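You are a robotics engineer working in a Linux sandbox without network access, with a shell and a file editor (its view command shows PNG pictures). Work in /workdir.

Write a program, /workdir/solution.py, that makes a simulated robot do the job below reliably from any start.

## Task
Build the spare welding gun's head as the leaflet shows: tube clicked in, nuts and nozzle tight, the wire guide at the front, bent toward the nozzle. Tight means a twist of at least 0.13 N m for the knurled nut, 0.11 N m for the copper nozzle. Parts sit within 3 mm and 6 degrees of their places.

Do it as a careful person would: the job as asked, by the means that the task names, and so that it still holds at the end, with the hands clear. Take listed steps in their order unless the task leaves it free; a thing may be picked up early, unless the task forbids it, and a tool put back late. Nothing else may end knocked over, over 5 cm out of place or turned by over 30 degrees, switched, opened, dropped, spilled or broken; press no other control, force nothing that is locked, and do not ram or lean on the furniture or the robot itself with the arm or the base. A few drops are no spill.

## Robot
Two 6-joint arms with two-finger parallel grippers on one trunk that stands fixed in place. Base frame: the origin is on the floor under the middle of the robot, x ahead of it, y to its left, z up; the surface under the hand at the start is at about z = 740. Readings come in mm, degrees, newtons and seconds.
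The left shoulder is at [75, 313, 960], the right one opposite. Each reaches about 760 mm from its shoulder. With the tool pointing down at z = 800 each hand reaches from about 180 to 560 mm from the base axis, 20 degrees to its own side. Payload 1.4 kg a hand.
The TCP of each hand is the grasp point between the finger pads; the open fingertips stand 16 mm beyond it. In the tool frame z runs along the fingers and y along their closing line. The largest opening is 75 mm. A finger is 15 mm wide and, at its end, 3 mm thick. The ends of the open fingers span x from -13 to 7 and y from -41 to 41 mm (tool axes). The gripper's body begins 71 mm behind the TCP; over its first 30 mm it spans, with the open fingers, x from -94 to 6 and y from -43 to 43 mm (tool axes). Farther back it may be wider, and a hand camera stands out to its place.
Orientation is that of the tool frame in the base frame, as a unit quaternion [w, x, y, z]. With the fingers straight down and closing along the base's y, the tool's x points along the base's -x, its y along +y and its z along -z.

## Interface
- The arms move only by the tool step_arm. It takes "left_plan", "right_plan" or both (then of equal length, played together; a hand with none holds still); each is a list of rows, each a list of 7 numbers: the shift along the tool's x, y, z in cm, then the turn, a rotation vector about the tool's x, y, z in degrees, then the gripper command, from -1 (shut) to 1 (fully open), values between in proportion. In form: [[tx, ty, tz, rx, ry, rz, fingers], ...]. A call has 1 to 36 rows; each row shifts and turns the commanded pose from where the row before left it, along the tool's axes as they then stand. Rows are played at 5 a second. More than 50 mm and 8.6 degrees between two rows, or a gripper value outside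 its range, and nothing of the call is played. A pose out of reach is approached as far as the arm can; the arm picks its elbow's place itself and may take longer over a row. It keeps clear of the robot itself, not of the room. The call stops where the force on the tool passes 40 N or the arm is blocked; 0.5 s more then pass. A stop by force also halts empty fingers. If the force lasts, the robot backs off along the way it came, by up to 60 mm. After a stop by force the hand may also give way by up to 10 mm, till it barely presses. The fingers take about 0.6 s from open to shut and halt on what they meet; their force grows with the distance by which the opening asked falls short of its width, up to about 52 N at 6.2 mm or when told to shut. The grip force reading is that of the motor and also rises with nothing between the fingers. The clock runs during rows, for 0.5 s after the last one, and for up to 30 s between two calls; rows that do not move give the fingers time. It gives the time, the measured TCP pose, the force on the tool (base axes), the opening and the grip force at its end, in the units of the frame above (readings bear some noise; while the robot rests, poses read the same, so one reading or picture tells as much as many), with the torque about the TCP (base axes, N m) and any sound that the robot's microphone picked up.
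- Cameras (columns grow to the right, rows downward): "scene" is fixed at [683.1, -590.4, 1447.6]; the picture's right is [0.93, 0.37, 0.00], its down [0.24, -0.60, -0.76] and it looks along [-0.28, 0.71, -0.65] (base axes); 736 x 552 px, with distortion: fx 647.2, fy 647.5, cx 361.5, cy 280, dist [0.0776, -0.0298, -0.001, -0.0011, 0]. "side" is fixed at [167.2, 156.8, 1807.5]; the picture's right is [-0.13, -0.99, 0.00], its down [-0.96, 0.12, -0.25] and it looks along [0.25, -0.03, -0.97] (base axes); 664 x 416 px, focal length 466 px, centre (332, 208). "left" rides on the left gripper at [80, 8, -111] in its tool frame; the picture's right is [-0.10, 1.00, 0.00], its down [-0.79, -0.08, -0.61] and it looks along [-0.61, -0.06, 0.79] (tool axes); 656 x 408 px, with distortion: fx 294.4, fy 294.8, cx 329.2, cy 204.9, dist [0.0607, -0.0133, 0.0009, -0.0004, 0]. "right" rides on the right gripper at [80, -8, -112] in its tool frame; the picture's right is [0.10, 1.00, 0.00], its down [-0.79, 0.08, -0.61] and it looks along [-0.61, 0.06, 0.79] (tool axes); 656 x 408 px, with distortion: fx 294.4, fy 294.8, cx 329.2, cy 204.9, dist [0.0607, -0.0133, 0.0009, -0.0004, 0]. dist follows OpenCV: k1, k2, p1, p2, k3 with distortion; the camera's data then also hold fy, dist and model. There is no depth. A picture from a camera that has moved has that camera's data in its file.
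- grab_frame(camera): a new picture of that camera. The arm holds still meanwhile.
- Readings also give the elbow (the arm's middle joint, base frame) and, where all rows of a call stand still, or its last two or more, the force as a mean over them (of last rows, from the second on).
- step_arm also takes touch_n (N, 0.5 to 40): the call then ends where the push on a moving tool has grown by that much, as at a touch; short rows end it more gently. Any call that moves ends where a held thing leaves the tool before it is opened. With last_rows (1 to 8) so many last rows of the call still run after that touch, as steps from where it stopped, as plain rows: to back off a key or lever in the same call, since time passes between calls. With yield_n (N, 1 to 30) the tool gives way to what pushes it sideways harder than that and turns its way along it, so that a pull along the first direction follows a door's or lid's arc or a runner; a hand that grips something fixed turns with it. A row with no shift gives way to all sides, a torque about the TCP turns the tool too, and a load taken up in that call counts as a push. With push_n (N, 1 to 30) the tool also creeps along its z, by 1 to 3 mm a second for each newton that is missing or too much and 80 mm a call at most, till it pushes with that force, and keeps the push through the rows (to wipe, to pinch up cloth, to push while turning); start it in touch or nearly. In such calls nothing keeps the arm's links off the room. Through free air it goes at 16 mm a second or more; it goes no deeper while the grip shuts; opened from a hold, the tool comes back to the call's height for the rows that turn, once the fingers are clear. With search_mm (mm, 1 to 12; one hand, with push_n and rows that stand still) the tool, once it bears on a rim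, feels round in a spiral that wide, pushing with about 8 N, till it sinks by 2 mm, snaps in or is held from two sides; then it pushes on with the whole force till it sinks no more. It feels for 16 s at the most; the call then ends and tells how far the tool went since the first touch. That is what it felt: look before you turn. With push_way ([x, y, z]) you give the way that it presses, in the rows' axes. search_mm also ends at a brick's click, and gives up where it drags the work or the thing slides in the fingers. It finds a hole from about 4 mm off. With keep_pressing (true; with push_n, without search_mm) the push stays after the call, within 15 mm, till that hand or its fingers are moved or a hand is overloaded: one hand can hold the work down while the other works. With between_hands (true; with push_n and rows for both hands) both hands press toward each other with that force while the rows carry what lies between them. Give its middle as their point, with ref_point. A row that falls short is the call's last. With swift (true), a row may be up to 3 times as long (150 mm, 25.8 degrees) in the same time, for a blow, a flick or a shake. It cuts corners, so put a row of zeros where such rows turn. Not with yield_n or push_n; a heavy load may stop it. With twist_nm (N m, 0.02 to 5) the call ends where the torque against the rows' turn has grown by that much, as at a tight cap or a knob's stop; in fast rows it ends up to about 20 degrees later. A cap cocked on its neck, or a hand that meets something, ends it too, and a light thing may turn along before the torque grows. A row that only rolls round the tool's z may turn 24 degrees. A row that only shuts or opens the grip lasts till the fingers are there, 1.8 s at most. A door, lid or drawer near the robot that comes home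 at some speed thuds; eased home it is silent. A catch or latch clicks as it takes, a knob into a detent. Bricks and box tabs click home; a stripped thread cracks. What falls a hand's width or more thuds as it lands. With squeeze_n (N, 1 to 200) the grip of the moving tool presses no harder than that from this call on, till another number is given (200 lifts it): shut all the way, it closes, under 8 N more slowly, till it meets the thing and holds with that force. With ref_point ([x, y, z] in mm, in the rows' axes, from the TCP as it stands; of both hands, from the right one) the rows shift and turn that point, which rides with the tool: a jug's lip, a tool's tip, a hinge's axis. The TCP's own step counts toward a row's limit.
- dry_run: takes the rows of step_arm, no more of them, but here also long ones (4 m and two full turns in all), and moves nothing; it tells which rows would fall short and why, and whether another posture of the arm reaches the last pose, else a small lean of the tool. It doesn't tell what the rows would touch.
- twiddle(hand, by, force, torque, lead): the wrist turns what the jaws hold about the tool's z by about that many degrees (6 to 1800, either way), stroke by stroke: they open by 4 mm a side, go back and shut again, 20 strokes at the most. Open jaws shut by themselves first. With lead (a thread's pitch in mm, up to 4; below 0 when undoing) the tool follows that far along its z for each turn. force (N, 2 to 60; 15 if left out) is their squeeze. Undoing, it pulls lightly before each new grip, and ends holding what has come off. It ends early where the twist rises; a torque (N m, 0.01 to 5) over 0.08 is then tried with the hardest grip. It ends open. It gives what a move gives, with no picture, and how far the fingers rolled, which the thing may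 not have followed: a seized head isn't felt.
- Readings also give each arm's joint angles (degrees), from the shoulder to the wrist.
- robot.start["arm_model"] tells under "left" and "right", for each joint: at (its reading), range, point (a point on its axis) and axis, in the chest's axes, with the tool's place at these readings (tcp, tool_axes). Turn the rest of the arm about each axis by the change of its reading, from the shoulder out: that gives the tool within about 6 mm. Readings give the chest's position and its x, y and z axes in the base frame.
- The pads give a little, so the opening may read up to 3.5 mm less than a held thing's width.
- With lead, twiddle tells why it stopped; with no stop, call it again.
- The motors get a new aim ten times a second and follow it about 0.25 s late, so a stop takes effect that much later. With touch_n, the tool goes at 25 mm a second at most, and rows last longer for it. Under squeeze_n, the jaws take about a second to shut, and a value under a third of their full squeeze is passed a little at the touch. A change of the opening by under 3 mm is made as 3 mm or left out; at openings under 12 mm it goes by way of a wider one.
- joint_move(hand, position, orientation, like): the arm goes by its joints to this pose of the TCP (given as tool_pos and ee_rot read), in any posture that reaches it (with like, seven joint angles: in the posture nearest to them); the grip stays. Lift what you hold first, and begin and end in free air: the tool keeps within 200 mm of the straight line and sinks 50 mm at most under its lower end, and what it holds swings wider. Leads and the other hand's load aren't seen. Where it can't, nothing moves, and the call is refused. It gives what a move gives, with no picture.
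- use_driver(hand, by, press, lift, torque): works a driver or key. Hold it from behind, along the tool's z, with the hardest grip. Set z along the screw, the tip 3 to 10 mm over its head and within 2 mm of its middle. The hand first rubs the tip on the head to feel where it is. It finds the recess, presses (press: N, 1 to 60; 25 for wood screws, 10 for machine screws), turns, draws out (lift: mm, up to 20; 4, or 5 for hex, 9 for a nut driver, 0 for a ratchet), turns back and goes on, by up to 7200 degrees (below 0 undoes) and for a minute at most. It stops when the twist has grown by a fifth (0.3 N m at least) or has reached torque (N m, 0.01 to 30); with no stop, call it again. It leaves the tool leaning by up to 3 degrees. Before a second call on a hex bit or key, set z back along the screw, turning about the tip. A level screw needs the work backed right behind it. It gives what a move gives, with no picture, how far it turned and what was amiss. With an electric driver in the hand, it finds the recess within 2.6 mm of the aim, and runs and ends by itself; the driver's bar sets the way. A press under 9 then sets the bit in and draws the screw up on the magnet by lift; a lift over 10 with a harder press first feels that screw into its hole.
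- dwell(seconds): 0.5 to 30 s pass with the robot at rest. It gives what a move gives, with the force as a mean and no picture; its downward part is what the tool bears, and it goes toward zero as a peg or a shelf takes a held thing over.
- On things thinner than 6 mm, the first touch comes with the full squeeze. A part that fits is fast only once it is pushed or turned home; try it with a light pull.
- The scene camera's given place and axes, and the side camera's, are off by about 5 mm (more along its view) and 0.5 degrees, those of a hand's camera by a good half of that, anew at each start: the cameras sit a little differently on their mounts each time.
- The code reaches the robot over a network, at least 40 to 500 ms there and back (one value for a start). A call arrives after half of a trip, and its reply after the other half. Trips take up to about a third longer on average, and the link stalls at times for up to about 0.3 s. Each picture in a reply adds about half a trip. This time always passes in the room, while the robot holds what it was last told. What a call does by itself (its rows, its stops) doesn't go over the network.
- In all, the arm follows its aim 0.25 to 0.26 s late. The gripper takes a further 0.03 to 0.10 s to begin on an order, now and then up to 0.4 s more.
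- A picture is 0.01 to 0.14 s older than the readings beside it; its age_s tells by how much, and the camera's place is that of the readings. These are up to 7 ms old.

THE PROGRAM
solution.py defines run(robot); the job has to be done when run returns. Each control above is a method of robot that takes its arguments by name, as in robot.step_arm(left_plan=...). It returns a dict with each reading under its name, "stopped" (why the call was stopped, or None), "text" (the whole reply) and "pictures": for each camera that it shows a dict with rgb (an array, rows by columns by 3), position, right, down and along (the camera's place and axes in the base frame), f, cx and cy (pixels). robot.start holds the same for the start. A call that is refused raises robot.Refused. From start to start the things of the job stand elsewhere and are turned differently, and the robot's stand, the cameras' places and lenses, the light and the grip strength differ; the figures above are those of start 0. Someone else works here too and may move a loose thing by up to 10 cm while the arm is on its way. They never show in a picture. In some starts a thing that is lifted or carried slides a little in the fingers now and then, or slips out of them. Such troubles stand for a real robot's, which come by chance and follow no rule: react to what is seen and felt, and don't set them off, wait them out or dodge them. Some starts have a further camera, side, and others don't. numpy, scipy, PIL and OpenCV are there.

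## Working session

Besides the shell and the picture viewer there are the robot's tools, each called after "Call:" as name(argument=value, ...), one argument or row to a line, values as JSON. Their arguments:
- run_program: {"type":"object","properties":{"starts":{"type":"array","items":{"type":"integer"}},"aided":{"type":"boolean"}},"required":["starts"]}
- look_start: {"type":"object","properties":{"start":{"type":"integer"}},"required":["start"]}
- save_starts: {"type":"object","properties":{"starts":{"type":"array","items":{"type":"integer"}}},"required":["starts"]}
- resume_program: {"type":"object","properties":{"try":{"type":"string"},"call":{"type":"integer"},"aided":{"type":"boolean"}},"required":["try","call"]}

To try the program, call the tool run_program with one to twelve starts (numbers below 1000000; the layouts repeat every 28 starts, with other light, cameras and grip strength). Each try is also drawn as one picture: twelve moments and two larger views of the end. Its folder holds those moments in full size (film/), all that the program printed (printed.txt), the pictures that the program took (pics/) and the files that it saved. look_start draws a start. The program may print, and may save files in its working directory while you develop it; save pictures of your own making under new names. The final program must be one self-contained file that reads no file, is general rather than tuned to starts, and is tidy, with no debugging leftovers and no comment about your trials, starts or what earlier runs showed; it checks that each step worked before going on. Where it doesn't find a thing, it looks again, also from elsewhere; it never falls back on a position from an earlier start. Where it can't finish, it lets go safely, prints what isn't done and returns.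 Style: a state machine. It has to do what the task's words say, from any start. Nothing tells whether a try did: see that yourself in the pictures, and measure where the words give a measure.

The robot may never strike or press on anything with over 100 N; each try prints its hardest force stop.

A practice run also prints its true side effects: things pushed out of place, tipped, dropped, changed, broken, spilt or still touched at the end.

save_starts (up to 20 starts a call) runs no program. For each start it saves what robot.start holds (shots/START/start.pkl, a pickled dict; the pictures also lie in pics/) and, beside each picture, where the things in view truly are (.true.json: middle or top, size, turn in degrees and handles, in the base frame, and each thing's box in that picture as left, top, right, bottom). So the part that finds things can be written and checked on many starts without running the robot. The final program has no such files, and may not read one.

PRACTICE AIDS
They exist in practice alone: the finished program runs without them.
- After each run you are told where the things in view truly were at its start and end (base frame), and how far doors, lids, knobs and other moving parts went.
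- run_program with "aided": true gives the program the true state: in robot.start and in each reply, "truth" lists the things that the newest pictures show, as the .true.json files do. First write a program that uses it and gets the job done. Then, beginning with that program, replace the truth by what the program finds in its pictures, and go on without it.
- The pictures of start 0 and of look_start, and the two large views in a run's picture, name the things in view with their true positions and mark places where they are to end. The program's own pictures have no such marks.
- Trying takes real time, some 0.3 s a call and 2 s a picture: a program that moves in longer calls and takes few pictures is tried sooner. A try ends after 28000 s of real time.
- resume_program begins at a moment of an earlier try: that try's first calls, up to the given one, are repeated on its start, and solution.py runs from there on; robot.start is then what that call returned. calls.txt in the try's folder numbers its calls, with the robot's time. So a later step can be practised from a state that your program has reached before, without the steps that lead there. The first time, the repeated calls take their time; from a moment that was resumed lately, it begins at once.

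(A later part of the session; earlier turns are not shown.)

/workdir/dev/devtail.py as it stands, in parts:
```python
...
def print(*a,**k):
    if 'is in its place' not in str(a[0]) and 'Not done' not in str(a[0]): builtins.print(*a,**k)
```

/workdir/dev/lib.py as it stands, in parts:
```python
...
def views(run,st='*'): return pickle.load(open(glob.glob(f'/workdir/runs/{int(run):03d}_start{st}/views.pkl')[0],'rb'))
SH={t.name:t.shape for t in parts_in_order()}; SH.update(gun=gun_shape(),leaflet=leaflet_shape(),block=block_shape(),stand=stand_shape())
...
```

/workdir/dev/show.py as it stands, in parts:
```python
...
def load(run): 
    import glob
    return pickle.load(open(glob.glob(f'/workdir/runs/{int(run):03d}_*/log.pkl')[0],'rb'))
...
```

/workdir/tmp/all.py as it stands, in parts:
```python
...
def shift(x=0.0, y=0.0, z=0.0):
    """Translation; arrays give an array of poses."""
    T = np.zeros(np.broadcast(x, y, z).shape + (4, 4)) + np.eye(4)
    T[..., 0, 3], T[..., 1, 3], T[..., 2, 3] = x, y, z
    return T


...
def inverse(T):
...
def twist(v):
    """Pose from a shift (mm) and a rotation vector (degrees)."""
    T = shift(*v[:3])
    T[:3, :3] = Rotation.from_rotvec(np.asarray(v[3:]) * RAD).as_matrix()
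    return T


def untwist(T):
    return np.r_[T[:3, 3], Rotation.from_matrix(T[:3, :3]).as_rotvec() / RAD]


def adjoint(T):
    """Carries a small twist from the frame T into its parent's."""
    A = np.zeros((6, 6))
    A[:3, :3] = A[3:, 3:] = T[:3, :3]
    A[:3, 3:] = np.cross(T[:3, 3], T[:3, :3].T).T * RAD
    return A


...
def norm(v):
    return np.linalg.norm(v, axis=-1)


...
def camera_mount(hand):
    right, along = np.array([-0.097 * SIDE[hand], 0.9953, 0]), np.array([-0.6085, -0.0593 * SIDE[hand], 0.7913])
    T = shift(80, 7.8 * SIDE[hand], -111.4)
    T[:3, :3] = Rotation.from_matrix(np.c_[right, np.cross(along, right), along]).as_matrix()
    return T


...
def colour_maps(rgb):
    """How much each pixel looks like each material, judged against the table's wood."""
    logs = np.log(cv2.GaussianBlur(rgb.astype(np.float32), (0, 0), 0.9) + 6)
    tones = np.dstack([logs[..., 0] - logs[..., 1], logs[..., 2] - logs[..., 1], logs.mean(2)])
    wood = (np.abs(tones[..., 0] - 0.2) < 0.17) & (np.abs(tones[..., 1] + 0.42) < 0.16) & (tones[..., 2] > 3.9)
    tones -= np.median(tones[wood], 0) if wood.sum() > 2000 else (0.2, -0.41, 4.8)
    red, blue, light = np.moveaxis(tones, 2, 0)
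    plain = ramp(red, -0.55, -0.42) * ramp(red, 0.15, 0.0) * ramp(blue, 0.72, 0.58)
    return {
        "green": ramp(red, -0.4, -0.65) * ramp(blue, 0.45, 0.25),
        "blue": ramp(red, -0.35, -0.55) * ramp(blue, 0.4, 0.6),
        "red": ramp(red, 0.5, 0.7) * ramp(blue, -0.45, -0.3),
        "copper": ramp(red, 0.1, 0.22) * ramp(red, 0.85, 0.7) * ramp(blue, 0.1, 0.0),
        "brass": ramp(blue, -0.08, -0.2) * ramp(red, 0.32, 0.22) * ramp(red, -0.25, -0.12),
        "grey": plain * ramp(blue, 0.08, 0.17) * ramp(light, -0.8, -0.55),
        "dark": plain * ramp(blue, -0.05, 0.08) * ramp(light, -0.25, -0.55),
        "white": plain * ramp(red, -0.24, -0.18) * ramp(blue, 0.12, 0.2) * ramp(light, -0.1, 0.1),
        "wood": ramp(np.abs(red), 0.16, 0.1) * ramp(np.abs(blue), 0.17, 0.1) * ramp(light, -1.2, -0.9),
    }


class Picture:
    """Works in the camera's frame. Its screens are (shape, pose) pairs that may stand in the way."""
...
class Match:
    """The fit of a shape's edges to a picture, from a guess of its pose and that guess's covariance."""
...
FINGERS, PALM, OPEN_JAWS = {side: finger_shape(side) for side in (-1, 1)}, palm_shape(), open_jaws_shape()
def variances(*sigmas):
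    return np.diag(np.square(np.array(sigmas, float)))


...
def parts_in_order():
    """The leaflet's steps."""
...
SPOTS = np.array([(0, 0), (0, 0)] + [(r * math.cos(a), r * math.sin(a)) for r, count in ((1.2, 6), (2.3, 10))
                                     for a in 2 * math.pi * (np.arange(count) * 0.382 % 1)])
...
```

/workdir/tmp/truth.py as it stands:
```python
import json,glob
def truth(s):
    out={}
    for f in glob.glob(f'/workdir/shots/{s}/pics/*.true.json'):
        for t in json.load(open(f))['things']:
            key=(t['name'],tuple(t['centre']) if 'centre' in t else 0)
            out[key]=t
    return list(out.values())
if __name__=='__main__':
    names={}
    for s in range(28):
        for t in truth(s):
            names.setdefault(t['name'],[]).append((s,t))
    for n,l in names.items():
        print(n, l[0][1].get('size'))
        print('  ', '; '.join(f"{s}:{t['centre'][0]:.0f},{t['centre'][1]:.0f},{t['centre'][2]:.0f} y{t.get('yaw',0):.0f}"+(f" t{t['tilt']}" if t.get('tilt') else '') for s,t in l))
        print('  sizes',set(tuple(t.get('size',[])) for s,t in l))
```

View /workdir/tmp/a.png

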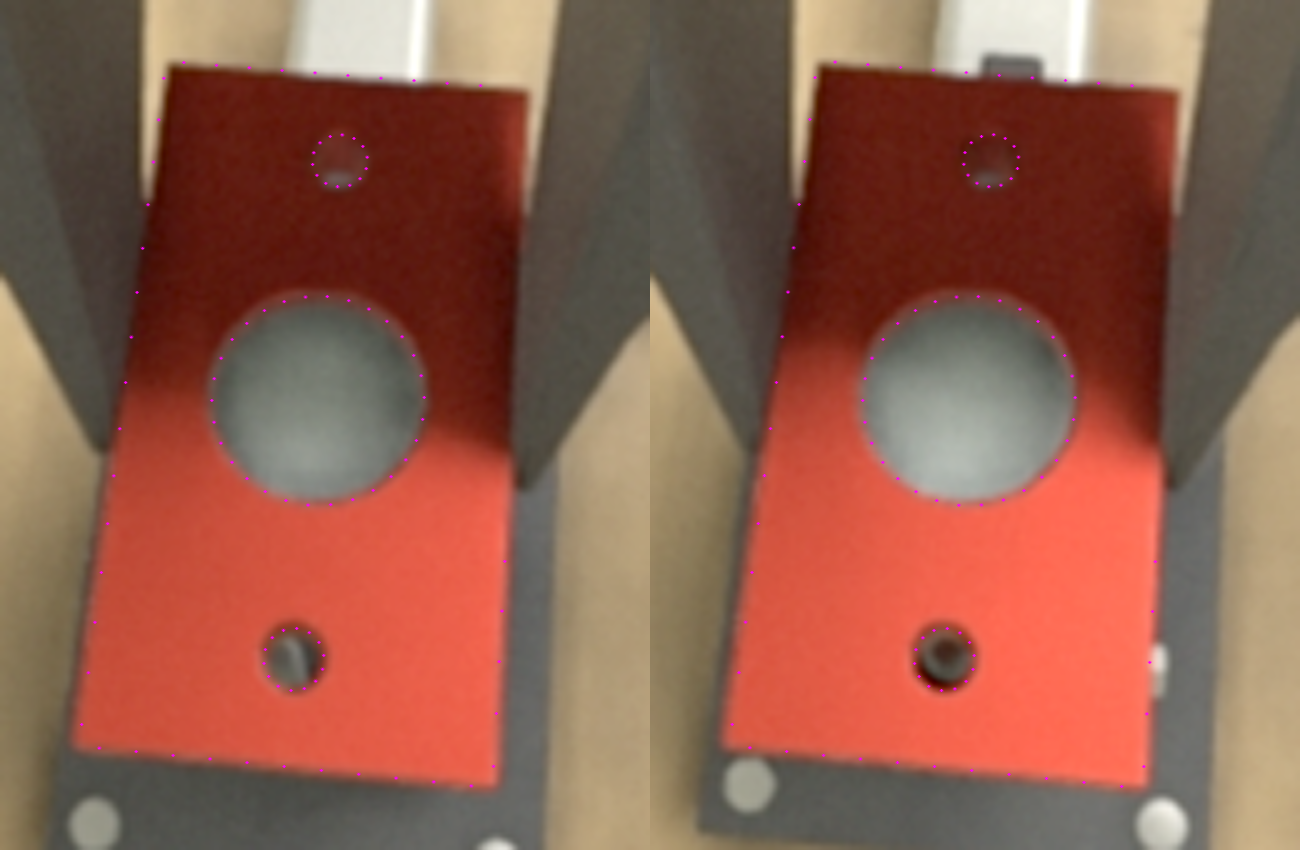

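```bash
cd /workdir/dev; cat > z8.py <<'E'
from lib import *
import re
for d in sorted(glob.glob('/workdir/runs/04[23]_start*')):
    s=int(d.split('start')[1]); 
    if not os.path.exists(d+'/views.pkl'): continue
    V=pickle.load(open(d+'/views.pkl','rb')); parts={p.name:p for p in parts_in_order()}
    ep=None; eps=[]
    for line in open(d+'/trace.txt'):
        m=re.match(r'\[(\d+)\] t=\d+ FIT (.*)',line)
        if m: ep=dict(name=m[2],call=int(m[1]),h=[],low=0); eps.append(ep); continue
        m=re.match(r'\s+\[(\d+)\] hover\s+off \[(.*?)\] rot \[(.*?)\].*? v(\d+) .*?tilt (\d+)',line)
        if m and ep: ep['h'].append((int(m[4]),np.array(m[3].split(),float),int(m[5])))
        if ep and ' lower ' in line: ep['low']+=1
    for ep in eps:
        if not ep['h'] or parts[ep['name']].kind!=sys.argv[1]: continue
        i=ep['h'][0][0]-1; v=V[i]; f=[f for f in v['fits'] if f[0]==ep['name']][-1]; p=Picture(v['data']); h=v['hand']; g=v['readings'][h+'_finger_gap']
        T=inverse(camera_mount(h)); p.screens=[(FINGERS[k],T@shift(y=k*g/2)) for k in (-1,1)]
        m=Match(p,SH[f[0]],f[1],variances(3,3,3,5,5,5)); cov=np.linalg.inv(m.firmness+1e-3*np.eye(6))*(1+m.samples/20)
        prior=f[1]@inverse(twist(f[7])); dd=untwist(inverse(prior)@m.pose); A=adjoint(inverse(T)@prior)[3:,3:]
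        print(f"{d[-10:]:10s} {ep['name'][:6]} camtilt {np.degrees(np.arccos(-v['data']['along'][2])):3.0f} free match-prior (tool axes) {(A@dd[3:]).round(1)} sig {np.sqrt(np.diag(A@cov[3:,3:]@A.T)).round(1)} true tilt first {ep['h'][0][2]} (est {norm(ep['h'][0][1][:2]):.1f}) last {ep['h'][-1][2]} (est {norm(ep['h'][-1][1][:2]):.1f}) lowers {ep['low']}")
E
python z8.py plate | sort -k4,4n | cut -c1-170
```

```text
042_start7 seal f camtilt  69 free match-prior (tool axes) [ 0.7  0.1 -0.1] sig [0.8 0.3 0.4] true tilt first 0 (est 0.3) last 0 (est 0.0) lowers 4
043_start1 seal f camtilt  75 free match-prior (tool axes) [0.4 0.2 0. ] sig [1.2 0.4 0.8] true tilt first 0 (est 0.1) last 0 (est 0.3) lowers 4
043_start2 seal f camtilt  60 free match-prior (tool axes) [ 0.2 -0.  -0.1] sig [1.  0.4 0.4] true tilt first 0 (est 0.5) last 0 (est 0.3) lowers 5
043_start4 seal f camtilt  47 free match-prior (tool axes) [-0.2 -0.3 -0. ] sig [1.1 0.5 0.3] true tilt first 0 (est 0.1) last 0 (est 0.4) lowers 4
043_start5 seal f camtilt  70 free match-prior (tool axes) [ 0.8  9.8 -0.3] sig [0.7 0.3 0.5] true tilt first 0 (est 0.2) last 0 (est 0.3) lowers 4
043_start9 seal f camtilt  67 free match-prior (tool axes) [-0.1 -0.1 -0.1] sig [0.7 0.3 0.5] true tilt first 0 (est 0.1) last 0 (est 0.1) lowers 4
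43_start11 seal f camtilt  66 free match-prior (tool axes) [-0.2  0.5 -0.2] sig [0.8 0.5 0.6] true tilt first 0 (est 0.2) last 0 (est 0.2) lowers 4
43_start15 seal f camtilt  17 free match-prior (tool axes) [-0.2  0.4 -0.4] sig [2.4 1.2 1. ] true tilt first 0 (est 0.4) last 0 (est 0.4) lowers 4
43_start22 seal f camtilt  27 free match-prior (tool axes) [-0.   1.1  0.3] sig [1.8 0.8 0.5] true tilt first 0 (est 0.5) last 0 (est 0.5) lowers 4
043_start2 focus  camtilt  20 free match-prior (tool axes) [ 0.8 -3.2  0.3] sig [2.4 1.3 1. ] true tilt first 1 (est 0.7) last 3 (est 0.1) lowers 5
043_start9 cover  camtilt  21 free match-prior (tool axes) [-0.9 -3.7 -0.3] sig [2.7 1.4 1.1] true tilt first 1 (est 1.2) last 3 (est 0.3) lowers 24
043_start9 cover  camtilt  21 free match-prior (tool axes) [-1.3 -3.5 -0.3] sig [2.7 1.4 1.1] true tilt first 1 (est 1.2) last 3 (est 0.2) lowers 24
043_start9 cover  camtilt  21 free match-prior (tool axes) [-1.4 -3.3  0. ] sig [2.7 1.4 1.1] true tilt first 1 (est 1.2) last 3 (est 0.3) lowers 24
043_start9 cover  camtilt  22 free match-prior (tool axes) [-1.  -3.2 -0.1] sig [2.6 1.4 1.1] true tilt first 2 (est 1.0) last 3 (est 0.3) lowers 24
43_start22 cover  camtilt  27 free match-prior (tool axes) [-1.4 -0.6 -0.2] sig [1.7 0.7 0.5] true tilt first 1 (est 0.7) last 0 (est 0.2) lowers 3
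43_start22 front  camtilt  27 free match-prior (tool axes) [ 0.1 -0.3  0.2] sig [0.9 0.5 0.4] true tilt first 0 (est 0.3) last 0 (est 0.4) lowers 2
043_start4 focus  camtilt  28 free match-prior (tool axes) [-0.1 -0.7 -0.8] sig [1.9 0.8 0.6] true tilt first 1 (est 0.4) last 1 (est 0.3) lowers 5
43_start15 focus  camtilt  28 free match-prior (tool axes) [ 0.3  0.3 -0.2] sig [1.8 0.7 0.5] true tilt first 0 (est 0.1) last 0 (est 0.3) lowers 5
042_start4 collim camtilt  38 free match-prior (tool axes) [ 0.2 -1.4 -0.3] sig [1.4 0.6 0.4] true tilt first 1 (est 0.6) last 1 (est 0.6) lowers 6
043_start4 collim camtilt  38 free match-prior (tool axes) [ 0.2 -0.8 -0.3] sig [1.4 0.5 0.3] true tilt first 1 (est 0.6) last 0 (est 0.3) lowers 6
043_start4 cover  camtilt  48 free match-prior (tool axes) [ 0.2  0.6 -0.1] sig [1.  0.4 0.3] true tilt first 0 (est 0.1) last 0 (est 0.2) lowers 3
043_start4 front  camtilt  57 free match-prior (tool axes) [ 0.1 -0.3 -0.2] sig [0.8 0.4 0.3] true tilt first 0 (est 0.1) last 0 (est 0.1) lowers 2
043_start2 front  camtilt  60 free match-prior (tool axes) [-0.1 -0.3 -0.3] sig [0.8 0.4 0.3] true tilt first 0 (est 0.3) last 0 (est 0.4) lowers 2
043_start9 focus  camtilt  62 free match-prior (tool axes) [-0.   0.3  0.4] sig [0.7 0.3 0.4] true tilt first 1 (est 0.4) last 1 (est 0.4) lowers 5
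43_start11 collim camtilt  62 free match-prior (tool axes) [ 0.1 -0.4 -0.1] sig [0.8 0.5 0.5] true tilt first 1 (est 0.0) last 1 (est 0.4) lowers 6
43_start15 cover  camtilt  62 free match-prior (tool axes) [ 0.5 -0.1 -0.2] sig [0.8 0.3 0.3] true tilt first 1 (est 0.5) last 0 (est 0.3) lowers 3
043_start2 collim camtilt  63 free match-prior (tool axes) [-0.3 -0.2 -0.9] sig [0.8 0.3 0.4] true tilt first 1 (est 0.8) last 0 (est 0.0) lowers 7
043_start2 cover  camtilt  63 free match-prior (tool axes) [ 0.3 -0.2 -0. ] sig [0.8 0.3 0.3] true tilt first 1 (est 0.5) last 0 (est 0.2) lowers 3
043_start1 front  camtilt  64 free match-prior (tool axes) [-0.5  3.7 -0.7] sig [0.7 0.5 0.6] true tilt first 1 (est 0.2) last 0 (est 0.5) lowers 2
43_start11 front  camtilt  65 free match-prior (tool axes) [ 0.  -0.2 -0.3] sig [0.7 0.6 0.5] true tilt first 0 (est 0.5) last 1 (est 0.1) lowers 2
43_start11 cover  camtilt  66 free match-prior (tool axes) [ 0.2 -0.1 -0.1] sig [0.8 0.5 0.5] true tilt first 0 (est 0.2) last 1 (est 0.3) lowers 3
43_start11 focus  camtilt  66 free match-prior (tool axes) [ 0.4 -0.4 -0.1] sig [0.8 0.5 0.5] true tilt first 1 (est 0.3) last 1 (est 0.3) lowers 5
42_start22 collim camtilt  68 free match-prior (tool axes) [-0.3 -0.3 -0.1] sig [0.7 0.3 0.4] true tilt first 1 (est 0.3) last 0 (est 0.3) lowers 6
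042_start7 collim camtilt  69 free match-prior (tool axes) [ 0.1 -0.2 -0.4] sig [0.7 0.3 0.4] true tilt first 1 (est 0.9) last 0 (est 0.3) lowers 7
042_start7 cover  camtilt  69 free match-prior (tool axes) [ 0.3 -0.1 -0.4] sig [0.7 0.3 0.4] true tilt first 1 (est 0.6) last 0 (est 0.3) lowers 3
042_start7 focus  camtilt  69 free match-prior (tool axes) [ 0.3  0.1 -0.2] sig [0.7 0.3 0.4] true tilt first 1 (est 0.4) last 0 (est 0.1) lowers 7
042_start7 front  camtilt  69 free match-prior (tool axes) [-0.3  0.4  0.1] sig [0.7 0.4 0.3] true tilt first 0 (est 0.3) last 0 (est 0.4) lowers 2
43_start15 collim camtilt  70 free match-prior (tool axes) [ 0.7 -0.3  0.3] sig [0.7 0.3 0.4] true tilt first 0 (est 0.4) last 0 (est 0.2) lowers 6
43_start15 front  camtilt  70 free match-prior (tool axes) [ 0.7  0.4 -0.2] sig [0.6 0.4 0.3] true tilt first 1 (est 0.7) last 0 (est 0.3) lowers 2
43_start22 collim camtilt  70 free match-prior (tool axes) [-0.3  0.1 -0.1] sig [0.6 0.3 0.4] true tilt first 1 (est 0.7) last 0 (est 0.1) lowers 6
043_start5 focus  camtilt  74 free match-prior (tool axes) [ 0.2 -0.4  0.4] sig [0.6 0.3 0.4] true tilt first 1 (est 0.3) last 1 (est 0.3) lowers 5
43_start22 focus  camtilt  77 free match-prior (tool axes) [0.1 0.1 0. ] sig [1.  0.4 0.6] true tilt first 0 (est 0.3) last 0 (est 0.1) lowers 6
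043_start1 focus  camtilt  78 free match-prior (tool axes) [-0.1  0.4 -0.1] sig [1.2 0.4 0.9] true tilt first 1 (est 0.4) last 0 (est 0.4) lowers 5
043_start5 collim camtilt  80 free match-prior (tool axes) [-0.2 -0.1 -0. ] sig [0.6 0.2 0.4] true tilt first 0 (est 0.1) last 0 (est 0.1) lowers 8
043_start5 front  camtilt  80 free match-prior (tool axes) [-0.   0.1 -0.1] sig [0.6 0.3 0.4] true tilt first 1 (est 0.9) last 0 (est 0.2) lowers 2
043_start9 collim camtilt  81 free match-prior (tool axes) [0.5 0.4 0.1] sig [0.6 0.3 0.4] true tilt first 1 (est 1.2) last 0 (est 0.1) lowers 8
043_start1 cover  camtilt  83 free match-prior (tool axes) [-0.2  1.5 -0.3] sig [13.8  9.2  7.6] true tilt first 5 (est 0.4) last 4 (est 0.1) lowers 5
043_start5 cover  camtilt  84 free match-prior (tool axes) [ 0.1  0.6 -0.7] sig [0.9 0.2 0.6] true tilt first 0 (est 0.4) last 0 (est 0.4) lowers 5
043_start1 collim camtilt  88 free match-prior (tool axes) [ 0.3  1.3 -0.1] sig [15.1 15.6  8.9] true tilt first 1 (est 0.9) last 0 (est 0.5) lowers 6
042_start1 collim camtilt  91 free match-prior (tool axes) [0.5 0.7 0.1] sig [15.5 11.   8.6] true tilt first 1 (est 0.9) last 0 (est 0.0) lowers 6
```

```bash
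cd /workdir; awk '/checkpoint 5 /,/checkpoint 7 /' runs/043_start15/trace.txt | cut -c1-220 | head -70; python -c "
import sys; sys.path.insert(0,'tmp')
from truth import truth
print([t['centre'] for t in truth(15) if t['name'] in('scale tube','knurled nut')])"
```

```text
== checkpoint 5 call 184 t=287.5 real=353
[184] t=288 NEXT_PART knurled nut
[184] t=288 PLAN knurled nut
  left width 20 open 38 skew 0 tilt 20->20 tcp [-0.0 -3.2 22.1] FIT at [121.7 -151.4 -0.0] lean 0
[184] t=288 APPROACH knurled nut
   v53 gun q0.84 c0.82 n120; knur q0.83 c0.90 n79; knur q0.80 c0.94 n77; guid q0.83 c0.77 n168; copp q0.80 c0.97 n90
[186] t=302 TAKE knurled nut
  [189] glance tool-in-goal [1.3 -2.2 -19.6 -0.3 0.1 0.0] goal moved [0.0 0.0 0.0] v54 gun q0.81 c0.80 n107; knur q0.79 c0.91 n81
  [191] glance tool-in-goal [-1.4 -0.9 -17.7 0.3 -0.4 0.3] goal moved [0.1 0.1 0.0] v55 gun q0.81 c0.79 n109; knur q0.76 c0.88 n81
[196] t=312 FIT knurled nut
  [200] hover  off [-3.2 3.3 3.9] rot [0.3 0.1 0.0] lead [3.4 0.4 -4.5] F [1.1 -0.5 0.4] v57 knur q0.60 c0.96 n55 [501.0, 147.0, 904.0] yaw 151.0 tilt 1 z [893.0, 914.0]
  [202] hover  off [-0.6 1.0 2.4] rot [-0.0 0.1 0.1] lead [3.6 -0.1 -2.8] F [0.3 0.1 0.1] v58 knur q0.58 c0.94 n55 [499.0, 145.0, 902.0] yaw 151.0 tilt 0 z [891.0, 912.0]
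  [204] hover  off [0.4 0.4 2.9] rot [0.0 0.1 0.1] lead [2.5 -0.3 -1.7] F [-0.1 0.6 1.7] v59 knur q0.59 c0.94 n55 [498.0, 144.0, 902.0] yaw 151.0 tilt 0 z [892.0, 913.0]
  [205] land   off [0.1 0.2 -4.8] rot [0.0 0.1 0.1] lead [3.1 -0.3 -2.3] F [2.1 -0.1 0.7] 
  [206] turned off [0.9 0.3 3.4] rot [1.2 -0.6 -10.6] lead [2.6 -0.3 -20.5] F [-0.4 0.1 5.8] 
  [207] eased  off [0.7 0.2 4.4] rot [0.1 -0.3 -11.8] lead [2.6 -0.2 2.5] F [-2.9 0.9 -3.1] 
[208] t=335 CHECK knurled nut
  inspect [0.5 -0.0 3.1 -0.1 1.0 0.0] v60 q0.81 c0.97 [498.0, 144.0, 894.0] yaw 141.0 tilt 0 z [884.0, 905.0]
== checkpoint 5s call 209 t=334.6 real=437
[209] t=335 SCREW knurled nut
== checkpoint 6 call 209 t=334.6 real=437
[209] t=335 NEXT_PART knurled nut
[209] t=335 PLAN knurled nut
  left width 20 open 38 skew 0 tilt 20->20 tcp [0.4 -0.3 22.3] FIT at [46.8 -193.3 -0.1] lean 0
[209] t=335 APPROACH knurled nut
   v61 knur q0.88 c0.99 n32; copp q0.82 c0.97 n69
[211] t=347 TAKE knurled nut
  [214] glance tool-in-goal [-1.4 -0.2 -19.8 -0.1 0.2 0.1] goal moved [-0.0 0.0 -0.0] v62 knur q0.84 c0.96 n39
[219] t=356 FIT knurled nut
  [223] hover  off [-3.5 1.5 4.5] rot [0.1 -0.1 0.2] lead [4.0 -0.7 -1.9] F [4.8 -0.4 1.1] v64 knur q0.60 c0.93 n56; knur q0.77 c1.00 n37 [499.0, 95.0, 905.0] yaw 103.0 tilt 0 z [895.0, 916.0]
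  [225] hover  off [0.6 -0.4 1.1] rot [-0.1 0.0 0.2] lead [3.0 0.1 1.5] F [3.0 -0.1 0.5] v65 knur FAIL q0.41 c0.99 n39; knur q0.81 c0.99 n36 [498.0, 90.0, 902.0] yaw 103.0 tilt 0 z [891.0, 912.0]
  [227] land   off [0.7 -0.3 -2.9] rot [-0.0 -0.2 0.1] lead [2.7 -0.1 -3.8] F [2.6 -0.2 2.6] 
  [228] turned off [5.1 0.8 5.7] rot [0.8 -2.1 -11.3] lead [-0.6 -1.0 -19.4] F [-3.2 1.4 3.4] 
  [229] eased  off [2.6 0.4 11.6] rot [-0.1 -1.0 -11.5] lead [1.3 -0.6 -1.4] F [-3.3 0.6 -0.5] 
   [230] !!  far as the arm can: row 6 (row 6: joint 4 at its end (1 is at the shoulder); short by 5.0 mm and 0.0 degrees)
   [230] !! heard: thud
[230] t=380 CHECK knurled nut
  inspect [2.5 -1.2 -0.4 -0.4 -0.9 0.0] v67 q0.72 c0.32 [498.0, 144.0, 894.0] yaw 141.0 tilt 0 z [884.0, 905.0]
[237] TROUBLE the knurled nut does not sit in its place v69 fron q0.87 c0.68 n121; knur q0.81 c0.94 n88; cove q0.88 c0.55 n48; seal q0.87 c0.63 n26; knur FAIL q0.46 c0.00 n70; knur FAIL q0.40 c0.00 n81; knur FAIL q0.44 c
[237] t=393 RECOVER knurled nut
[240] t=398 PLAN knurled nut
  left width 20 open 38 skew 0 tilt 33->32 tcp [-3.3 -1.9 21.3] FIT at [28.5 -1.2 138.6] lean 1
[240] t=398 APPROACH knurled nut
[242] TROUBLE the knurled nut is not where it was v70 fron q0.82 c0.73 n138; knur q0.77 c0.94 n82; cove q0.89 c0.59 n34; knur FAIL q0.37 c0.03 n78; scal q0.82 c0.12 n83; guid q0.84 c0.85 n169; copp q0.86 c0.97 n89; wire 
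[242] t=409 RECOVER knurled nut
[245] t=414 CHECK knurled nut
  inspect [-0.1 -0.2 -1.8 -0.5 -0.1 -0.0] v72 q0.66 c0.33 [498.0, 144.0, 894.0] yaw 141.0 tilt 0 z [884.0, 905.0]
== checkpoint 6s call 248 t=417.6 real=614
[248] t=418 SCREW knurled nut
== checkpoint 7 call 248 t=417.6 real=614
[[305.0, 71.0, 750.0], [347.0, -4.0, 750.0], [483.0, -132.0, 783.0]]
```

```bash
cd /workdir; for f in runs/04[23]_start*/trace.txt; do echo $f; grep -A1 -B1 " turned " $f | grep -v "^--" | awk '{printf "%s ", $0; if ($2=="eased") print ""}' | sed -E 's/ +\[[0-9]+\] / /g; s/rot \[[^]]*\] //g; s/F \[[^]]*\]//g; s/ +/ /g'; done | cut -c1-200
```

```text
runs/042_start1/trace.txt
runs/042_start22/trace.txt
runs/042_start4/trace.txt
runs/042_start7/trace.txt
 land off [-0.8 -0.1 -4.2] lead [1.2 -0.4 3.1] turned off [-0.3 0.1 3.5] lead [1.2 -0.0 -14.4] eased off [-1.2 -0.1 5.0] lead [1.5 -0.4 7.9] 
 land off [0.7 -1.0 -4.0] lead [0.9 1.9 1.2] turned off [0.5 0.1 3.6] lead [0.6 2.5 -16.1] eased off [0.6 -0.9 5.2] lead [0.8 3.0 6.1] 
 land off [0.4 -0.5 -4.9] lead [0.0 2.0 -2.2] turned off [-0.2 -0.1 2.1] lead [-0.6 1.7 -17.8] eased off [0.4 -0.6 3.4] lead [-1.2 2.1 4.9] 
runs/043_start1/trace.txt
 land off [-1.3 0.2 -4.0] lead [2.4 1.4 -2.8] turned off [-1.7 1.2 4.1] lead [3.2 0.7 -17.7] eased off [-0.4 1.3 5.2] lead [1.6 0.2 5.0] 
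 land off [-0.7 -1.6 -4.2] lead [2.2 4.3 3.0] turned off [0.2 0.0 4.2] lead [0.9 3.5 -15.1] eased off [0.1 -0.6 4.9] lead [1.3 3.4 7.9] 
 land off [1.4 -2.0 -3.0] lead [-2.8 6.1 2.4] turned off [-0.9 -2.2 4.2] lead [-1.9 6.9 -12.7] eased off [0.4 0.4 6.3] lead [-3.1 3.7 8.9] 
runs/043_start11/trace.txt
 land off [-0.5 -0.3 -4.7] lead [2.0 0.0 -0.9] turned off [1.0 0.2 4.1] lead [1.3 0.1 -16.4] eased off [0.5 0.5 5.2] lead [1.4 -0.5 6.3] 
 land off [0.4 -0.3 -4.5] lead [0.2 0.9 1.8] turned off [-0.6 0.6 3.7] lead [1.5 0.5 -16.3] eased off [-0.7 0.5 4.6] lead [1.2 0.1 6.6] 
runs/043_start15/trace.txt
 land off [0.1 0.2 -4.8] lead [3.1 -0.3 -2.3] turned off [0.9 0.3 3.4] lead [2.6 -0.3 -20.5] eased off [0.7 0.2 4.4] lead [2.6 -0.2 2.5] 
 land off [0.7 -0.3 -2.9] lead [2.7 -0.1 -3.8] turned off [5.1 0.8 5.7] lead [-0.6 -1.0 -19.4] eased off [2.6 0.4 11.6] lead [1.3 -0.6 -1.4] 
runs/043_start2/trace.txt
 land off [-0.6 0.1 -3.9] lead [1.5 0.4 2.1] turned off [-0.7 0.8 2.7] lead [2.0 0.1 -14.4] eased off [-0.2 -0.4 4.9] lead [1.0 0.7 7.3] 
 land off [-0.4 -0.3 -4.6] lead [0.9 0.6 0.3] turned off [0.5 -0.1 2.7] lead [0.4 0.9 -16.9] eased off [-0.5 -0.1 5.0] lead [1.0 0.4 4.7] 
 land off [-0.2 -0.9 -3.2] lead [2.1 -0.3 0.8] turned off [-0.1 0.3 2.9] lead [2.2 0.2 -16.1] eased off [1.0 0.6 5.8] lead [0.8 -0.4 4.8] 
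runs/043_start22/trace.txt
 land off [-2.0 0.3 -4.4] lead [2.1 -2.0 -0.2] turned off [-0.5 0.3 1.6] lead [2.4 -1.3 -13.2] eased off [-1.8 -0.7 3.1] lead [3.1 -0.6 9.4] 
 land off [-1.1 -0.6 -4.7] lead [3.1 -2.5 3.7] turned off [-0.2 -0.3 3.2] lead [2.7 -2.3 -13.8] eased off [-0.7 -0.4 4.6] lead [2.8 -2.4 8.6] 
 land off [-0.9 -0.9 -3.0] lead [2.3 -2.3 0.5] turned off [-0.4 -0.4 3.9] lead [2.4 -2.5 -14.1] eased off [-0.6 0.3 7.2] lead [2.2 -3.4 6.4] 
runs/043_start4/trace.txt
 land off [0.9 0.0 -3.2] lead [0.3 -3.6 -2.8] turned off [0.9 0.4 1.9] lead [0.7 -3.8 -17.8] eased off [0.0 -0.7 3.4] lead [1.1 -2.9 4.6] 
 land off [0.8 0.0 -5.8] lead [0.3 -4.2 -1.6] turned off [1.5 -0.2 2.3] lead [0.1 -3.9 -16.6] eased off [-0.6 -0.0 3.6] lead [1.7 -4.2 5.9] 
 land off [-1.5 0.7 -3.0] lead [1.2 -3.0 -3.7] turned off [-0.3 0.5 3.9] lead [1.6 -3.4 -18.4] eased off [0.4 1.2 6.4] lead [0.3 -4.5 3.0] 
runs/043_start5/trace.txt
 land off [-0.1 -0.5 -4.1] lead [-0.3 1.0 -1.4] turned off [-1.8 -0.9 3.9] lead [1.0 2.0 -16.3] eased off [-0.5 -0.9 5.2] lead [-0.0 1.3 6.3] 
 land off [0.4 -0.0 -4.3] lead [-1.0 0.6 1.2] turned off [-1.7 -0.6 3.2] lead [0.5 1.6 -16.1] eased off [-0.3 -0.2 4.4] lead [-0.5 0.5 6.5] 
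 land off [-0.9 -2.3 -3.4] lead [-0.5 0.6 1.9] turned off [-0.7 1.5 2.7] lead [0.4 -0.8 -14.6] eased off [-0.4 2.6 5.3] lead [-0.0 -2.0 6.5] 
runs/043_start9/trace.txt
```

```bash
cd /workdir/dev; cat > z9.py <<'E'
from lib import *
import collections
D=collections.defaultdict(list)
for d in sorted(glob.glob('/workdir/runs/04[23]_start*')):
    if not os.path.exists(d+'/views.pkl'): continue
    V=pickle.load(open(d+'/views.pkl','rb'))
    for i,v in enumerate(V):
        for f in v['fits']:
            if f[6]>=25: D[f[0]].append((f[3],f[4],f[2],d[-7:],i))
for k,a in D.items():
    q=np.array([x[:3] for x in a],float); good=q[:,0]>0.7
    print(f"{k:16s} n{len(q):4d} q pct1/5/50 {np.percentile(q[q[:,2]>0,0],[1,5,50])} colour(q>.7) pct 1/5/20/50 {np.percentile(q[good,1],[1,5,20,50])}  accepted with c<.45: {((q[:,1]<.45)&(q[:,2]>0)).sum()}")
for k in ('knurled nut','seal frame','copper nozzle','wire guide','guide arm'):
    print(k,[(round(x[0],2),round(x[1],2),x[3],x[4]) for x in D[k] if x[2] and x[1]<.5][:14])
E
python z9.py | sed 's/np.float64//g; s/np.float32//g' | cut -c1-600
```

```text
gun              n 986 q pct1/5/50 [0.72 0.78 0.86] colour(q>.7) pct 1/5/20/50 [0.21 0.44 0.69 0.87]  accepted with c<.45: 57
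stand            n  12 q pct1/5/50 [0.75 0.76 0.8 ] colour(q>.7) pct 1/5/20/50 [0.68 0.68 0.69 0.73]  accepted with c<.45: 0
collimator lens  n 801 q pct1/5/50 [0.67 0.77 0.88] colour(q>.7) pct 1/5/20/50 [0.4  0.61 0.79 0.87]  accepted with c<.45: 7
focus lens       n 728 q pct1/5/50 [0.69 0.78 0.88] colour(q>.7) pct 1/5/20/50 [0.4  0.53 0.74 0.84]  accepted with c<.45: 7
seal frame       n 676 q pct1/5/50 [0.68 0.74 0.88] colour(q>.7) pct 1/5/20/50 [0.55 0.59 0.63 0.68]  accepted with c<.45: 0
cover glass      n 642 q pct1/5/50 [0.71 0.77 0.87] colour(q>.7) pct 1/5/20/50 [0.33 0.41 0.61 0.75]  accepted with c<.45: 12
front plate      n 949 q pct1/5/50 [0.75 0.8  0.86] colour(q>.7) pct 1/5/20/50 [0.63 0.74 0.86 0.9 ]  accepted with c<.45: 1
knurled nut      n1673 q pct1/5/50 [0.62 0.7  0.78] colour(q>.7) pct 1/5/20/50 [0.56 0.84 0.91 0.95]  accepted with c<.45: 7
guide arm        n 888 q pct1/5/50 [0.71 0.77 0.85] colour(q>.7) pct 1/5/20/50 [0.16 0.29 0.62 0.81]  accepted with c<.45: 77
scale tube       n 765 q pct1/5/50 [0.64 0.73 0.8 ] colour(q>.7) pct 1/5/20/50 [0.08 0.3  0.49 0.73]  accepted with c<.45: 83
wire guide       n 181 q pct1/5/50 [0.69 0.77 0.84] colour(q>.7) pct 1/5/20/50 [0.58 0.68 0.77 0.85]  accepted with c<.45: 0
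copper nozzle    n 522 q pct1/5/50 [0.72 0.75 0.81] colour(q>.7) pct 1/5/20/50 [0.66 0.79 0.86 0.92]  accepted with c<.45: 0
knurled nut [((0.82), (0.45), '_start7', 50), ((0.8), (0.42), '_start1', 49), ((0.72), (0.32), 'start15', 67), ((0.72), (0.32), 'start15', 67), ((0.66), (0.33), 'start15', 72), ((0.66), (0.33), 'start15', 72), ((0.86), (0.42), '_start4', 34), ((0.88), (0.44), '_start5', 7)]
seal frame [((0.82), (0.5), 'start15', 57)]
copper nozzle []
wire guide [((0.85), (0.47), '_start9', 7)]
guide arm [((0.85), (0.44), '_start1', 86), ((0.86), (0.45), '_start1', 87), ((0.84), (0.47), '_start1', 88), ((0.85), (0.45), '_start1', 89), ((0.84), (0.45), '_start1', 90), ((0.83), (0.48), '_start1', 91), ((0.83), (0.49), '_start1', 92), ((0.81), (0.46), '_start1', 93), ((0.86), (0.46), '_start1', 94), ((0.84), (0.47), '_start1', 95), ((0.87), (0.47), '_start2', 84), ((0.86), (0.45), '_start2', 85), ((0.85), (0.44), '_start2', 86), ((0.83), (0.41), '_start2', 87)]
```

```bash
cd /workdir; for f in runs/042_start7/trace.txt runs/043_start*/trace.txt; do echo -n "$f: "; awk '/ FIT /{if(n)printf "%s %d(%d); ", name,l,h; name=$4; l=0;h=0;n=1} / land /{l++} / hover /{h++} END{printf "%s %d(%d)\n",name,l,h}' $f | cut -c1-300; done;  awk '/FIT guide/,/TROUBLE/' runs/043_start15/trace.txt | grep -B1 " land " | grep -v "^--" | cut -c1-190 | head -40
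```

```text
runs/042_start7/trace.txt: open 0(0); open 0(0); collimator 1(2); open 0(0); focus 1(4); open 0(0); seal 4(10); open 0(0); cover 1(3); open 0(0); front 1(2); open 0(0); knurled 1(4); open 0(0); knurled 5(12); open 0(0); scale 1(2); open 0(0); guide 6(15); open 0(0); copper 3(5); open 0(0); wire 1(3)
runs/043_start1/trace.txt: open 0(0); collimator 2(3); open 0(0); focus 1(3); open 0(0); seal 1(3); open 0(0); cover 1(3); open 0(0); front 1(4); open 0(0); knurled 2(6); open 0(0); knurled 1(4); open 0(0); scale 1(3); open 0(0); guide 3(9); open 0(0); copper 3(8); open 0(0); wire 5(13)
runs/043_start11/trace.txt: open 0(0); collimator 1(2); open 0(0); focus 1(2); open 0(0); seal 4(7); open 0(0); cover 1(4); open 0(0); front 1(3); open 0(0); knurled 1(4); open 0(0); knurled 1(3); open 0(0); scale 1(1); open 0(0); guide 19(56); open 0(0); guide 2(5); open 0(0); copper 18(28); open 0(0); copper 18(41); open 0(0
runs/043_start15/trace.txt: open 0(0); collimator 1(3); open 0(0); focus 2(4); open 0(0); seal 1(3); open 0(0); cover 0(0); open 0(0); cover 1(3); open 0(0); front 1(4); open 0(0); knurled 1(3); open 0(0); knurled 1(2); open 0(0); open 0(0); scale 1(2); open 0(0); guide 19(47); open 0(0); guide 4(8); open 0(0); copper 18(31); 
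runs/043_start2/trace.txt: open 0(0); collimator 1(3); open 0(0); focus 4(7); open 0(0); seal 1(3); open 0(0); cover 1(2); open 0(0); front 1(3); open 0(0); knurled 1(3); open 0(0); knurled 2(6); open 0(0); scale 1(4); open 0(0); guide 12(33); open 0(0); copper 5(7); open 0(0); wire 1(3)
runs/043_start22/trace.txt: open 0(0); collimator 7(9); open 0(0); open 0(0); focus 2(3); open 0(0); seal 1(1); open 0(0); cover 4(10); open 0(0); front 1(2); open 0(0); knurled 7(13); open 0(0); knurled 1(4); open 0(0); scale 1(4); open 0(0); guide 3(7); open 0(0); copper 1(4); open 0(0); wire 1(4)
runs/043_start4/trace.txt: open 0(0); collimator 1(4); open 0(0); focus 1(4); open 0(0); seal 1(2); open 0(0); cover 1(4); open 0(0); front 1(2); open 0(0); knurled 1(4); open 0(0); knurled 1(4); open 0(0); scale 1(3); open 0(0); guide 8(21); open 0(0); copper 4(7); open 0(0); wire 1(2)
runs/043_start5/trace.txt: open 0(0); collimator 7(15); open 0(0); focus 1(1); open 0(0); seal 1(2); open 0(0); cover 1(4); open 0(0); front 1(3); open 0(0); knurled 1(2); open 0(0); knurled 2(6); open 0(0); scale 1(2); open 0(0); guide 6(9); open 0(0); copper 18(27); open 0(0); copper 16(26); open 0(0); wire 1(3)
runs/043_start9/trace.txt: open 0(0); collimator 4(7); open 0(0); focus 1(1); open 0(0); seal 1(1); open 0(0); cover 2(4); open 0(0); cover 1(3); open 0(0); cover 1(3); open 0(0); cover 1(4)
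  [327] hover  off [-0.8 -0.1 3.1] rot [-0.2 0.3 0.3] lead [-0.2 -0.8 3.9] F [1.2 -0.8 0.2] v89 guid q0.86 c0.84 n70 [483.0, 118.0, 953.0] yaw -90.0 tilt 0 z [946.0, 959.0]
  [328] land   off [-0.8 0.5 -5.4] rot [-0.2 0.3 0.3] lead [0.1 -1.5 4.3] F [1.4 -0.7 0.6] 
  [335] hover  off [0.4 -0.4 5.9] rot [0.1 -0.0 0.2] lead [0.2 -0.4 2.8] F [1.5 -0.9 -0.3] v90 guid q0.89 c0.90 n57 [482.0, 117.0, 903.0] yaw -90.0 tilt 0 z [897.0, 909.0]
  [336] land   off [0.8 1.4 0.3] rot [0.7 -0.4 0.1] lead [-1.2 -1.0 -1.6] F [1.6 -1.1 1.8] 
  [340] hover  off [-0.3 0.7 6.4] rot [0.5 -0.1 -0.0] lead [-0.1 -1.0 0.5] F [1.1 0.1 -0.2] v92 guid q0.88 c0.94 n56 [483.0, 118.0, 903.0] yaw -90.0 tilt 0 z [896.0, 909.0]
  [341] land   off [0.1 1.1 0.2] rot [0.6 -0.2 -0.1] lead [-0.1 -1.5 -4.7] F [1.1 -0.6 3.3] 
  [347] hover  off [0.6 -0.5 4.3] rot [0.0 -0.1 0.0] lead [1.0 -0.6 -1.0] F [-0.1 1.0 -0.8] v95 guid q0.88 c0.89 n56 [482.0, 116.0, 901.0] yaw -90.0 tilt 0 z [894.0, 907.0]
  [348] land   off [1.5 0.8 0.5] rot [0.3 -0.2 0.0] lead [0.4 -1.5 -6.4] F [2.3 -0.1 4.9] 
  [354] hover  off [-0.5 0.4 2.5] rot [-0.2 0.1 -0.2] lead [-0.5 -0.2 4.0] F [-1.1 0.9 -1.8] v98 guid q0.88 c0.93 n56 [483.0, 118.0, 899.0] yaw -91.0 tilt 0 z [893.0, 905.0]
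  [355] land   off [-0.1 1.9 0.8] rot [0.3 -0.2 -0.3] lead [-0.9 -1.2 -1.7] F [1.9 -0.8 3.4] 
  [361] hover  off [0.7 -1.6 4.4] rot [0.0 -0.2 0.1] lead [-0.0 -0.2 2.7] F [5.2 -1.8 0.7] v101 guid q0.88 c0.90 n56 [481.0, 116.0, 901.0] yaw -90.0 tilt 0 z [894.0, 907.0]
  [362] land   off [1.0 -0.6 0.1] rot [0.2 -0.3 0.2] lead [-0.2 -0.6 -1.9] F [1.8 -0.6 2.8] 
  [366] hover  off [1.5 1.2 5.1] rot [0.1 -0.0 -0.2] lead [-0.1 -0.7 0.2] F [0.2 0.1 -0.6] v103 guid q0.88 c0.89 n58 [484.0, 116.0, 901.0] yaw -90.0 tilt 0 z [895.0, 907.0]
  [367] land   off [1.9 2.5 0.4] rot [0.6 -0.2 -0.1] lead [-1.0 -1.9 -4.9] F [0.7 -0.5 2.9] 
  [373] hover  off [-1.1 -0.5 2.5] rot [-0.1 0.2 -0.0] lead [-1.2 0.3 3.5] F [1.3 -1.3 0.0] v106 guid q0.88 c0.92 n54 [482.0, 118.0, 899.0] yaw -90.0 tilt 1 z [893.0, 905.0]
  [374] land   off [-1.6 1.2 0.3] rot [0.3 0.0 -0.1] lead [-1.8 -1.1 -1.6] F [2.6 -1.5 3.5] 
  [380] hover  off [0.4 -0.5 5.0] rot [0.2 -0.1 0.4] lead [0.8 -0.6 -0.8] F [-0.6 -0.4 -0.2] v109 guid q0.88 c0.93 n56 [482.0, 117.0, 901.0] yaw -90.0 tilt 0 z [895.0, 907.0]
  [381] land   off [0.9 0.3 0.3] rot [0.3 -0.1 0.3] lead [0.6 -1.6 -5.9] F [-2.9 0.4 1.7] 
  [383] hover  off [2.4 0.4 5.3] rot [0.1 0.0 0.1] lead [0.5 -1.4 -1.1] F [0.6 -0.1 -0.4] v110 guid q0.88 c0.88 n58 [483.0, 115.0, 902.0] yaw -90.0 tilt 0 z [895.0, 908.0]
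  [384] land   off [2.4 0.8 0.4] rot [0.6 -0.1 0.1] lead [0.1 -1.5 -6.1] F [-0.4 1.0 3.5] 
  [390] hover  off [-2.1 1.2 3.0] rot [-0.1 0.1 -0.1] lead [0.4 -0.1 2.1] F [1.8 -0.6 0.1] v113 guid q0.88 c0.94 n54 [484.0, 119.0, 899.0] yaw -90.0 tilt 0 z [893.0, 906.0]
  [391] land   off [-1.8 2.3 0.3] rot [0.2 -0.1 0.0] lead [0.2 -0.7 -3.0] F [1.5 -1.2 3.1] 
  [397] hover  off [0.3 -1.8 5.4] rot [-0.1 -0.1 0.1] lead [1.7 -1.6 2.8] F [0.8 -0.1 -0.3] v116 guid q0.88 c0.91 n56 [481.0, 117.0, 902.0] yaw -90.0 tilt 0 z [895.0, 908.0]
  [398] land   off [1.7 -1.2 0.9] rot [0.8 -0.5 0.1] lead [0.1 -2.1 -2.6] F [1.8 -0.7 2.2] 
  [406] hover  off [2.4 1.7 1.4] rot [-0.0 -0.0 -0.1] lead [-0.4 1.0 4.5] F [-0.3 0.2 -0.6] v120 guid q0.87 c0.91 n58 [485.0, 115.0, 898.0] yaw -90.0 tilt 0 z [891.0, 904.0]
  [407] land   off [2.2 1.9 0.7] rot [0.2 -0.0 -0.1] lead [-0.4 1.1 -0.8] F [1.4 -0.2 0.4] 
  [411] hover  off [-2.4 -0.1 2.1] rot [-0.0 0.1 -0.0] lead [0.2 0.7 6.0] F [2.0 -1.2 -0.4] v122 guid q0.88 c0.93 n55 [483.0, 120.0, 898.0] yaw -90.0 tilt 0 z [892.0, 904.0]
  [412] land   off [-2.0 0.9 0.9] rot [0.6 0.0 -0.0] lead [0.0 -0.3 0.7] F [2.3 0.1 0.8] 
  [416] hover  off [1.3 -0.8 5.5] rot [0.1 -0.1 0.0] lead [1.1 -1.0 -0.8] F [4.7 -0.9 1.4] v124 guid q0.88 c0.89 n58 [482.0, 116.0, 902.0] yaw -90.0 tilt 0 z [895.0, 908.0]
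  [417] land   off [2.1 -0.3 -0.2] rot [0.2 -0.0 0.1] lead [0.7 -1.1 -4.5] F [2.0 -1.0 4.0] 
  [421] hover  off [-1.2 2.0 3.9] rot [-0.0 0.1 -0.2] lead [0.2 0.4 0.7] F [0.5 0.3 -0.1] v126 guid q0.88 c0.92 n54 [485.0, 118.0, 900.0] yaw -91.0 tilt 0 z [894.0, 906.0]
  [422] land   off [-0.1 1.8 0.6] rot [0.1 0.1 -0.0] lead [-0.1 0.8 -4.8] F [2.0 -1.5 3.4] 
  [428] hover  off [-1.6 -1.4 4.1] rot [-0.1 -0.1 -0.0] lead [1.7 -1.0 4.1] F [2.7 -1.3 -0.1] v129 guid q0.88 c0.92 n54 [482.0, 119.0, 900.0] yaw -90.0 tilt 0 z [894.0, 907.0]
  [429] land   off [-0.5 -1.6 0.7] rot [0.7 -0.3 0.0] lead [0.9 -0.8 -0.9] F [1.9 -0.8 2.2] 
  [435] hover  off [2.0 0.9 4.5] rot [-0.1 0.0 -0.0] lead [1.7 -0.6 1.4] F [0.9 -0.4 0.8] v132 guid q0.87 c0.91 n58 [484.0, 115.0, 901.0] yaw -90.0 tilt 0 z [895.0, 907.0]
  [436] land   off [2.0 1.1 0.3] rot [-0.1 -0.0 0.1] lead [1.7 -0.5 -3.7] F [1.2 -0.5 3.9] 
  [440] hover  off [-2.3 0.2 1.9] rot [-0.2 0.1 0.1] lead [-0.9 0.6 4.4] F [6.1 -2.9 0.3] v134 guid q0.88 c0.92 n55 [483.0, 120.0, 898.0] yaw -90.0 tilt 0 z [892.0, 904.0]
  [441] land   off [-2.5 2.0 0.1] rot [0.2 0.0 -0.0] lead [1.0 -0.9 0.1] F [1.4 -0.9 1.7] 
  [468] hover  off [0.2 -0.1 4.4] rot [-0.0 -0.0 -0.1] lead [1.1 1.4 4.5] F [-1.8 0.7 -1.5] v141 guid q0.83 c0.88 n68 [482.0, 117.0, 954.0] yaw -90.0 tilt 0 z [948.0, 960.0]
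  [469] land   off [1.3 -0.2 -4.8] rot [-0.0 -0.0 -0.1] lead [0.4 1.4 3.9] F [1.5 -0.6 1.9] 
```

```bash
cd /workdir/dev; cat > z10.py <<'E'
from lib import *
rng=np.random.default_rng(0); GR=np.mgrid[-6:6.1:0.3,-6:6.1:0.3].reshape(2,-1).T
def trial(new,cap,kern=1.0,fac=.8,sa=1.4,sc=.8,gain=None):
    c=rng.normal(0,[1,.45])+(rng.random()<.08)*rng.normal(0,[3,.6]); D=rng.normal(0,[1.1,.6]); odds=(1+(GR[:,0]/sa)**2+(GR[:,1]/sc)**2)**-2; drift=np.zeros(2)
    for k in range(18 if not new else 24):
        spot=GR[odds.argmax()] if new else SPOTS[k]
        p=spot-drift+D+rng.normal(0,.75,2)
        if norm(p-c)<cap: return k+1
        if new:
            drift+=(p-spot)*(gain or 1/(k+2)); odds*=1-fac*np.exp(-(norm(GR-p)/kern)**2)
    return 99
for cap in(.6,.9,1.3):
  for a in [(0,),(1,),(1,1.,.95),(1,1.3,.8),(1,.8,.9),(1,1.,.9,2,1.),(1,1.,.9,1.4,.8,.3)]:
    r=np.array([trial(a[0],cap,*a[1:]) for _ in range(1500)]); print(cap,a,'mean %.1f'%np.minimum(r,24).mean(),'>12: %.3f >18: %.3f fail %.3f'%((r>12).mean(),(r>18).mean(),(r==99).mean()))
E
python z10.py
```

```text
0.6 (0,) mean 13.9 >12: 0.525 >18: 0.432 fail 0.432
0.6 (1,) mean 9.1 >12: 0.266 >18: 0.171 fail 0.123
0.6 (1, 1.0, 0.95) mean 9.5 >12: 0.277 >18: 0.189 fail 0.157
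0.6 (1, 1.3, 0.8) mean 9.6 >12: 0.278 >18: 0.222 fail 0.185
0.6 (1, 0.8, 0.9) mean 8.9 >12: 0.250 >18: 0.157 fail 0.106
0.6 (1, 1.0, 0.9, 2, 1.0) mean 9.3 >12: 0.281 >18: 0.187 fail 0.150
0.6 (1, 1.0, 0.9, 1.4, 0.8, 0.3) mean 9.2 >12: 0.265 >18: 0.176 fail 0.136
0.9 (0,) mean 8.5 >12: 0.279 >18: 0.176 fail 0.176
0.9 (1,) mean 5.1 >12: 0.080 >18: 0.040 fail 0.028
0.9 (1, 1.0, 0.95) mean 4.9 >12: 0.067 >18: 0.035 fail 0.022
0.9 (1, 1.3, 0.8) mean 4.9 >12: 0.078 >18: 0.033 fail 0.021
0.9 (1, 0.8, 0.9) mean 5.2 >12: 0.081 >18: 0.045 fail 0.035
0.9 (1, 1.0, 0.9, 2, 1.0) mean 4.9 >12: 0.077 >18: 0.041 fail 0.024
0.9 (1, 1.0, 0.9, 1.4, 0.8, 0.3) mean 5.1 >12: 0.081 >18: 0.044 fail 0.027
1.3 (0,) mean 5.2 >12: 0.129 >18: 0.068 fail 0.068
1.3 (1,) mean 3.3 >12: 0.043 >18: 0.021 fail 0.018
1.3 (1, 1.0, 0.95) mean 2.9 >12: 0.024 >18: 0.015 fail 0.011
1.3 (1, 1.3, 0.8) mean 3.1 >12: 0.028 >18: 0.018 fail 0.014
1.3 (1, 0.8, 0.9) mean 3.2 >12: 0.033 >18: 0.023 fail 0.016
1.3 (1, 1.0, 0.9, 2, 1.0) mean 3.1 >12: 0.033 >18: 0.019 fail 0.014
1.3 (1, 1.0, 0.9, 1.4, 0.8, 0.3) mean 3.2 >12: 0.029 >18: 0.019 fail 0.011
```

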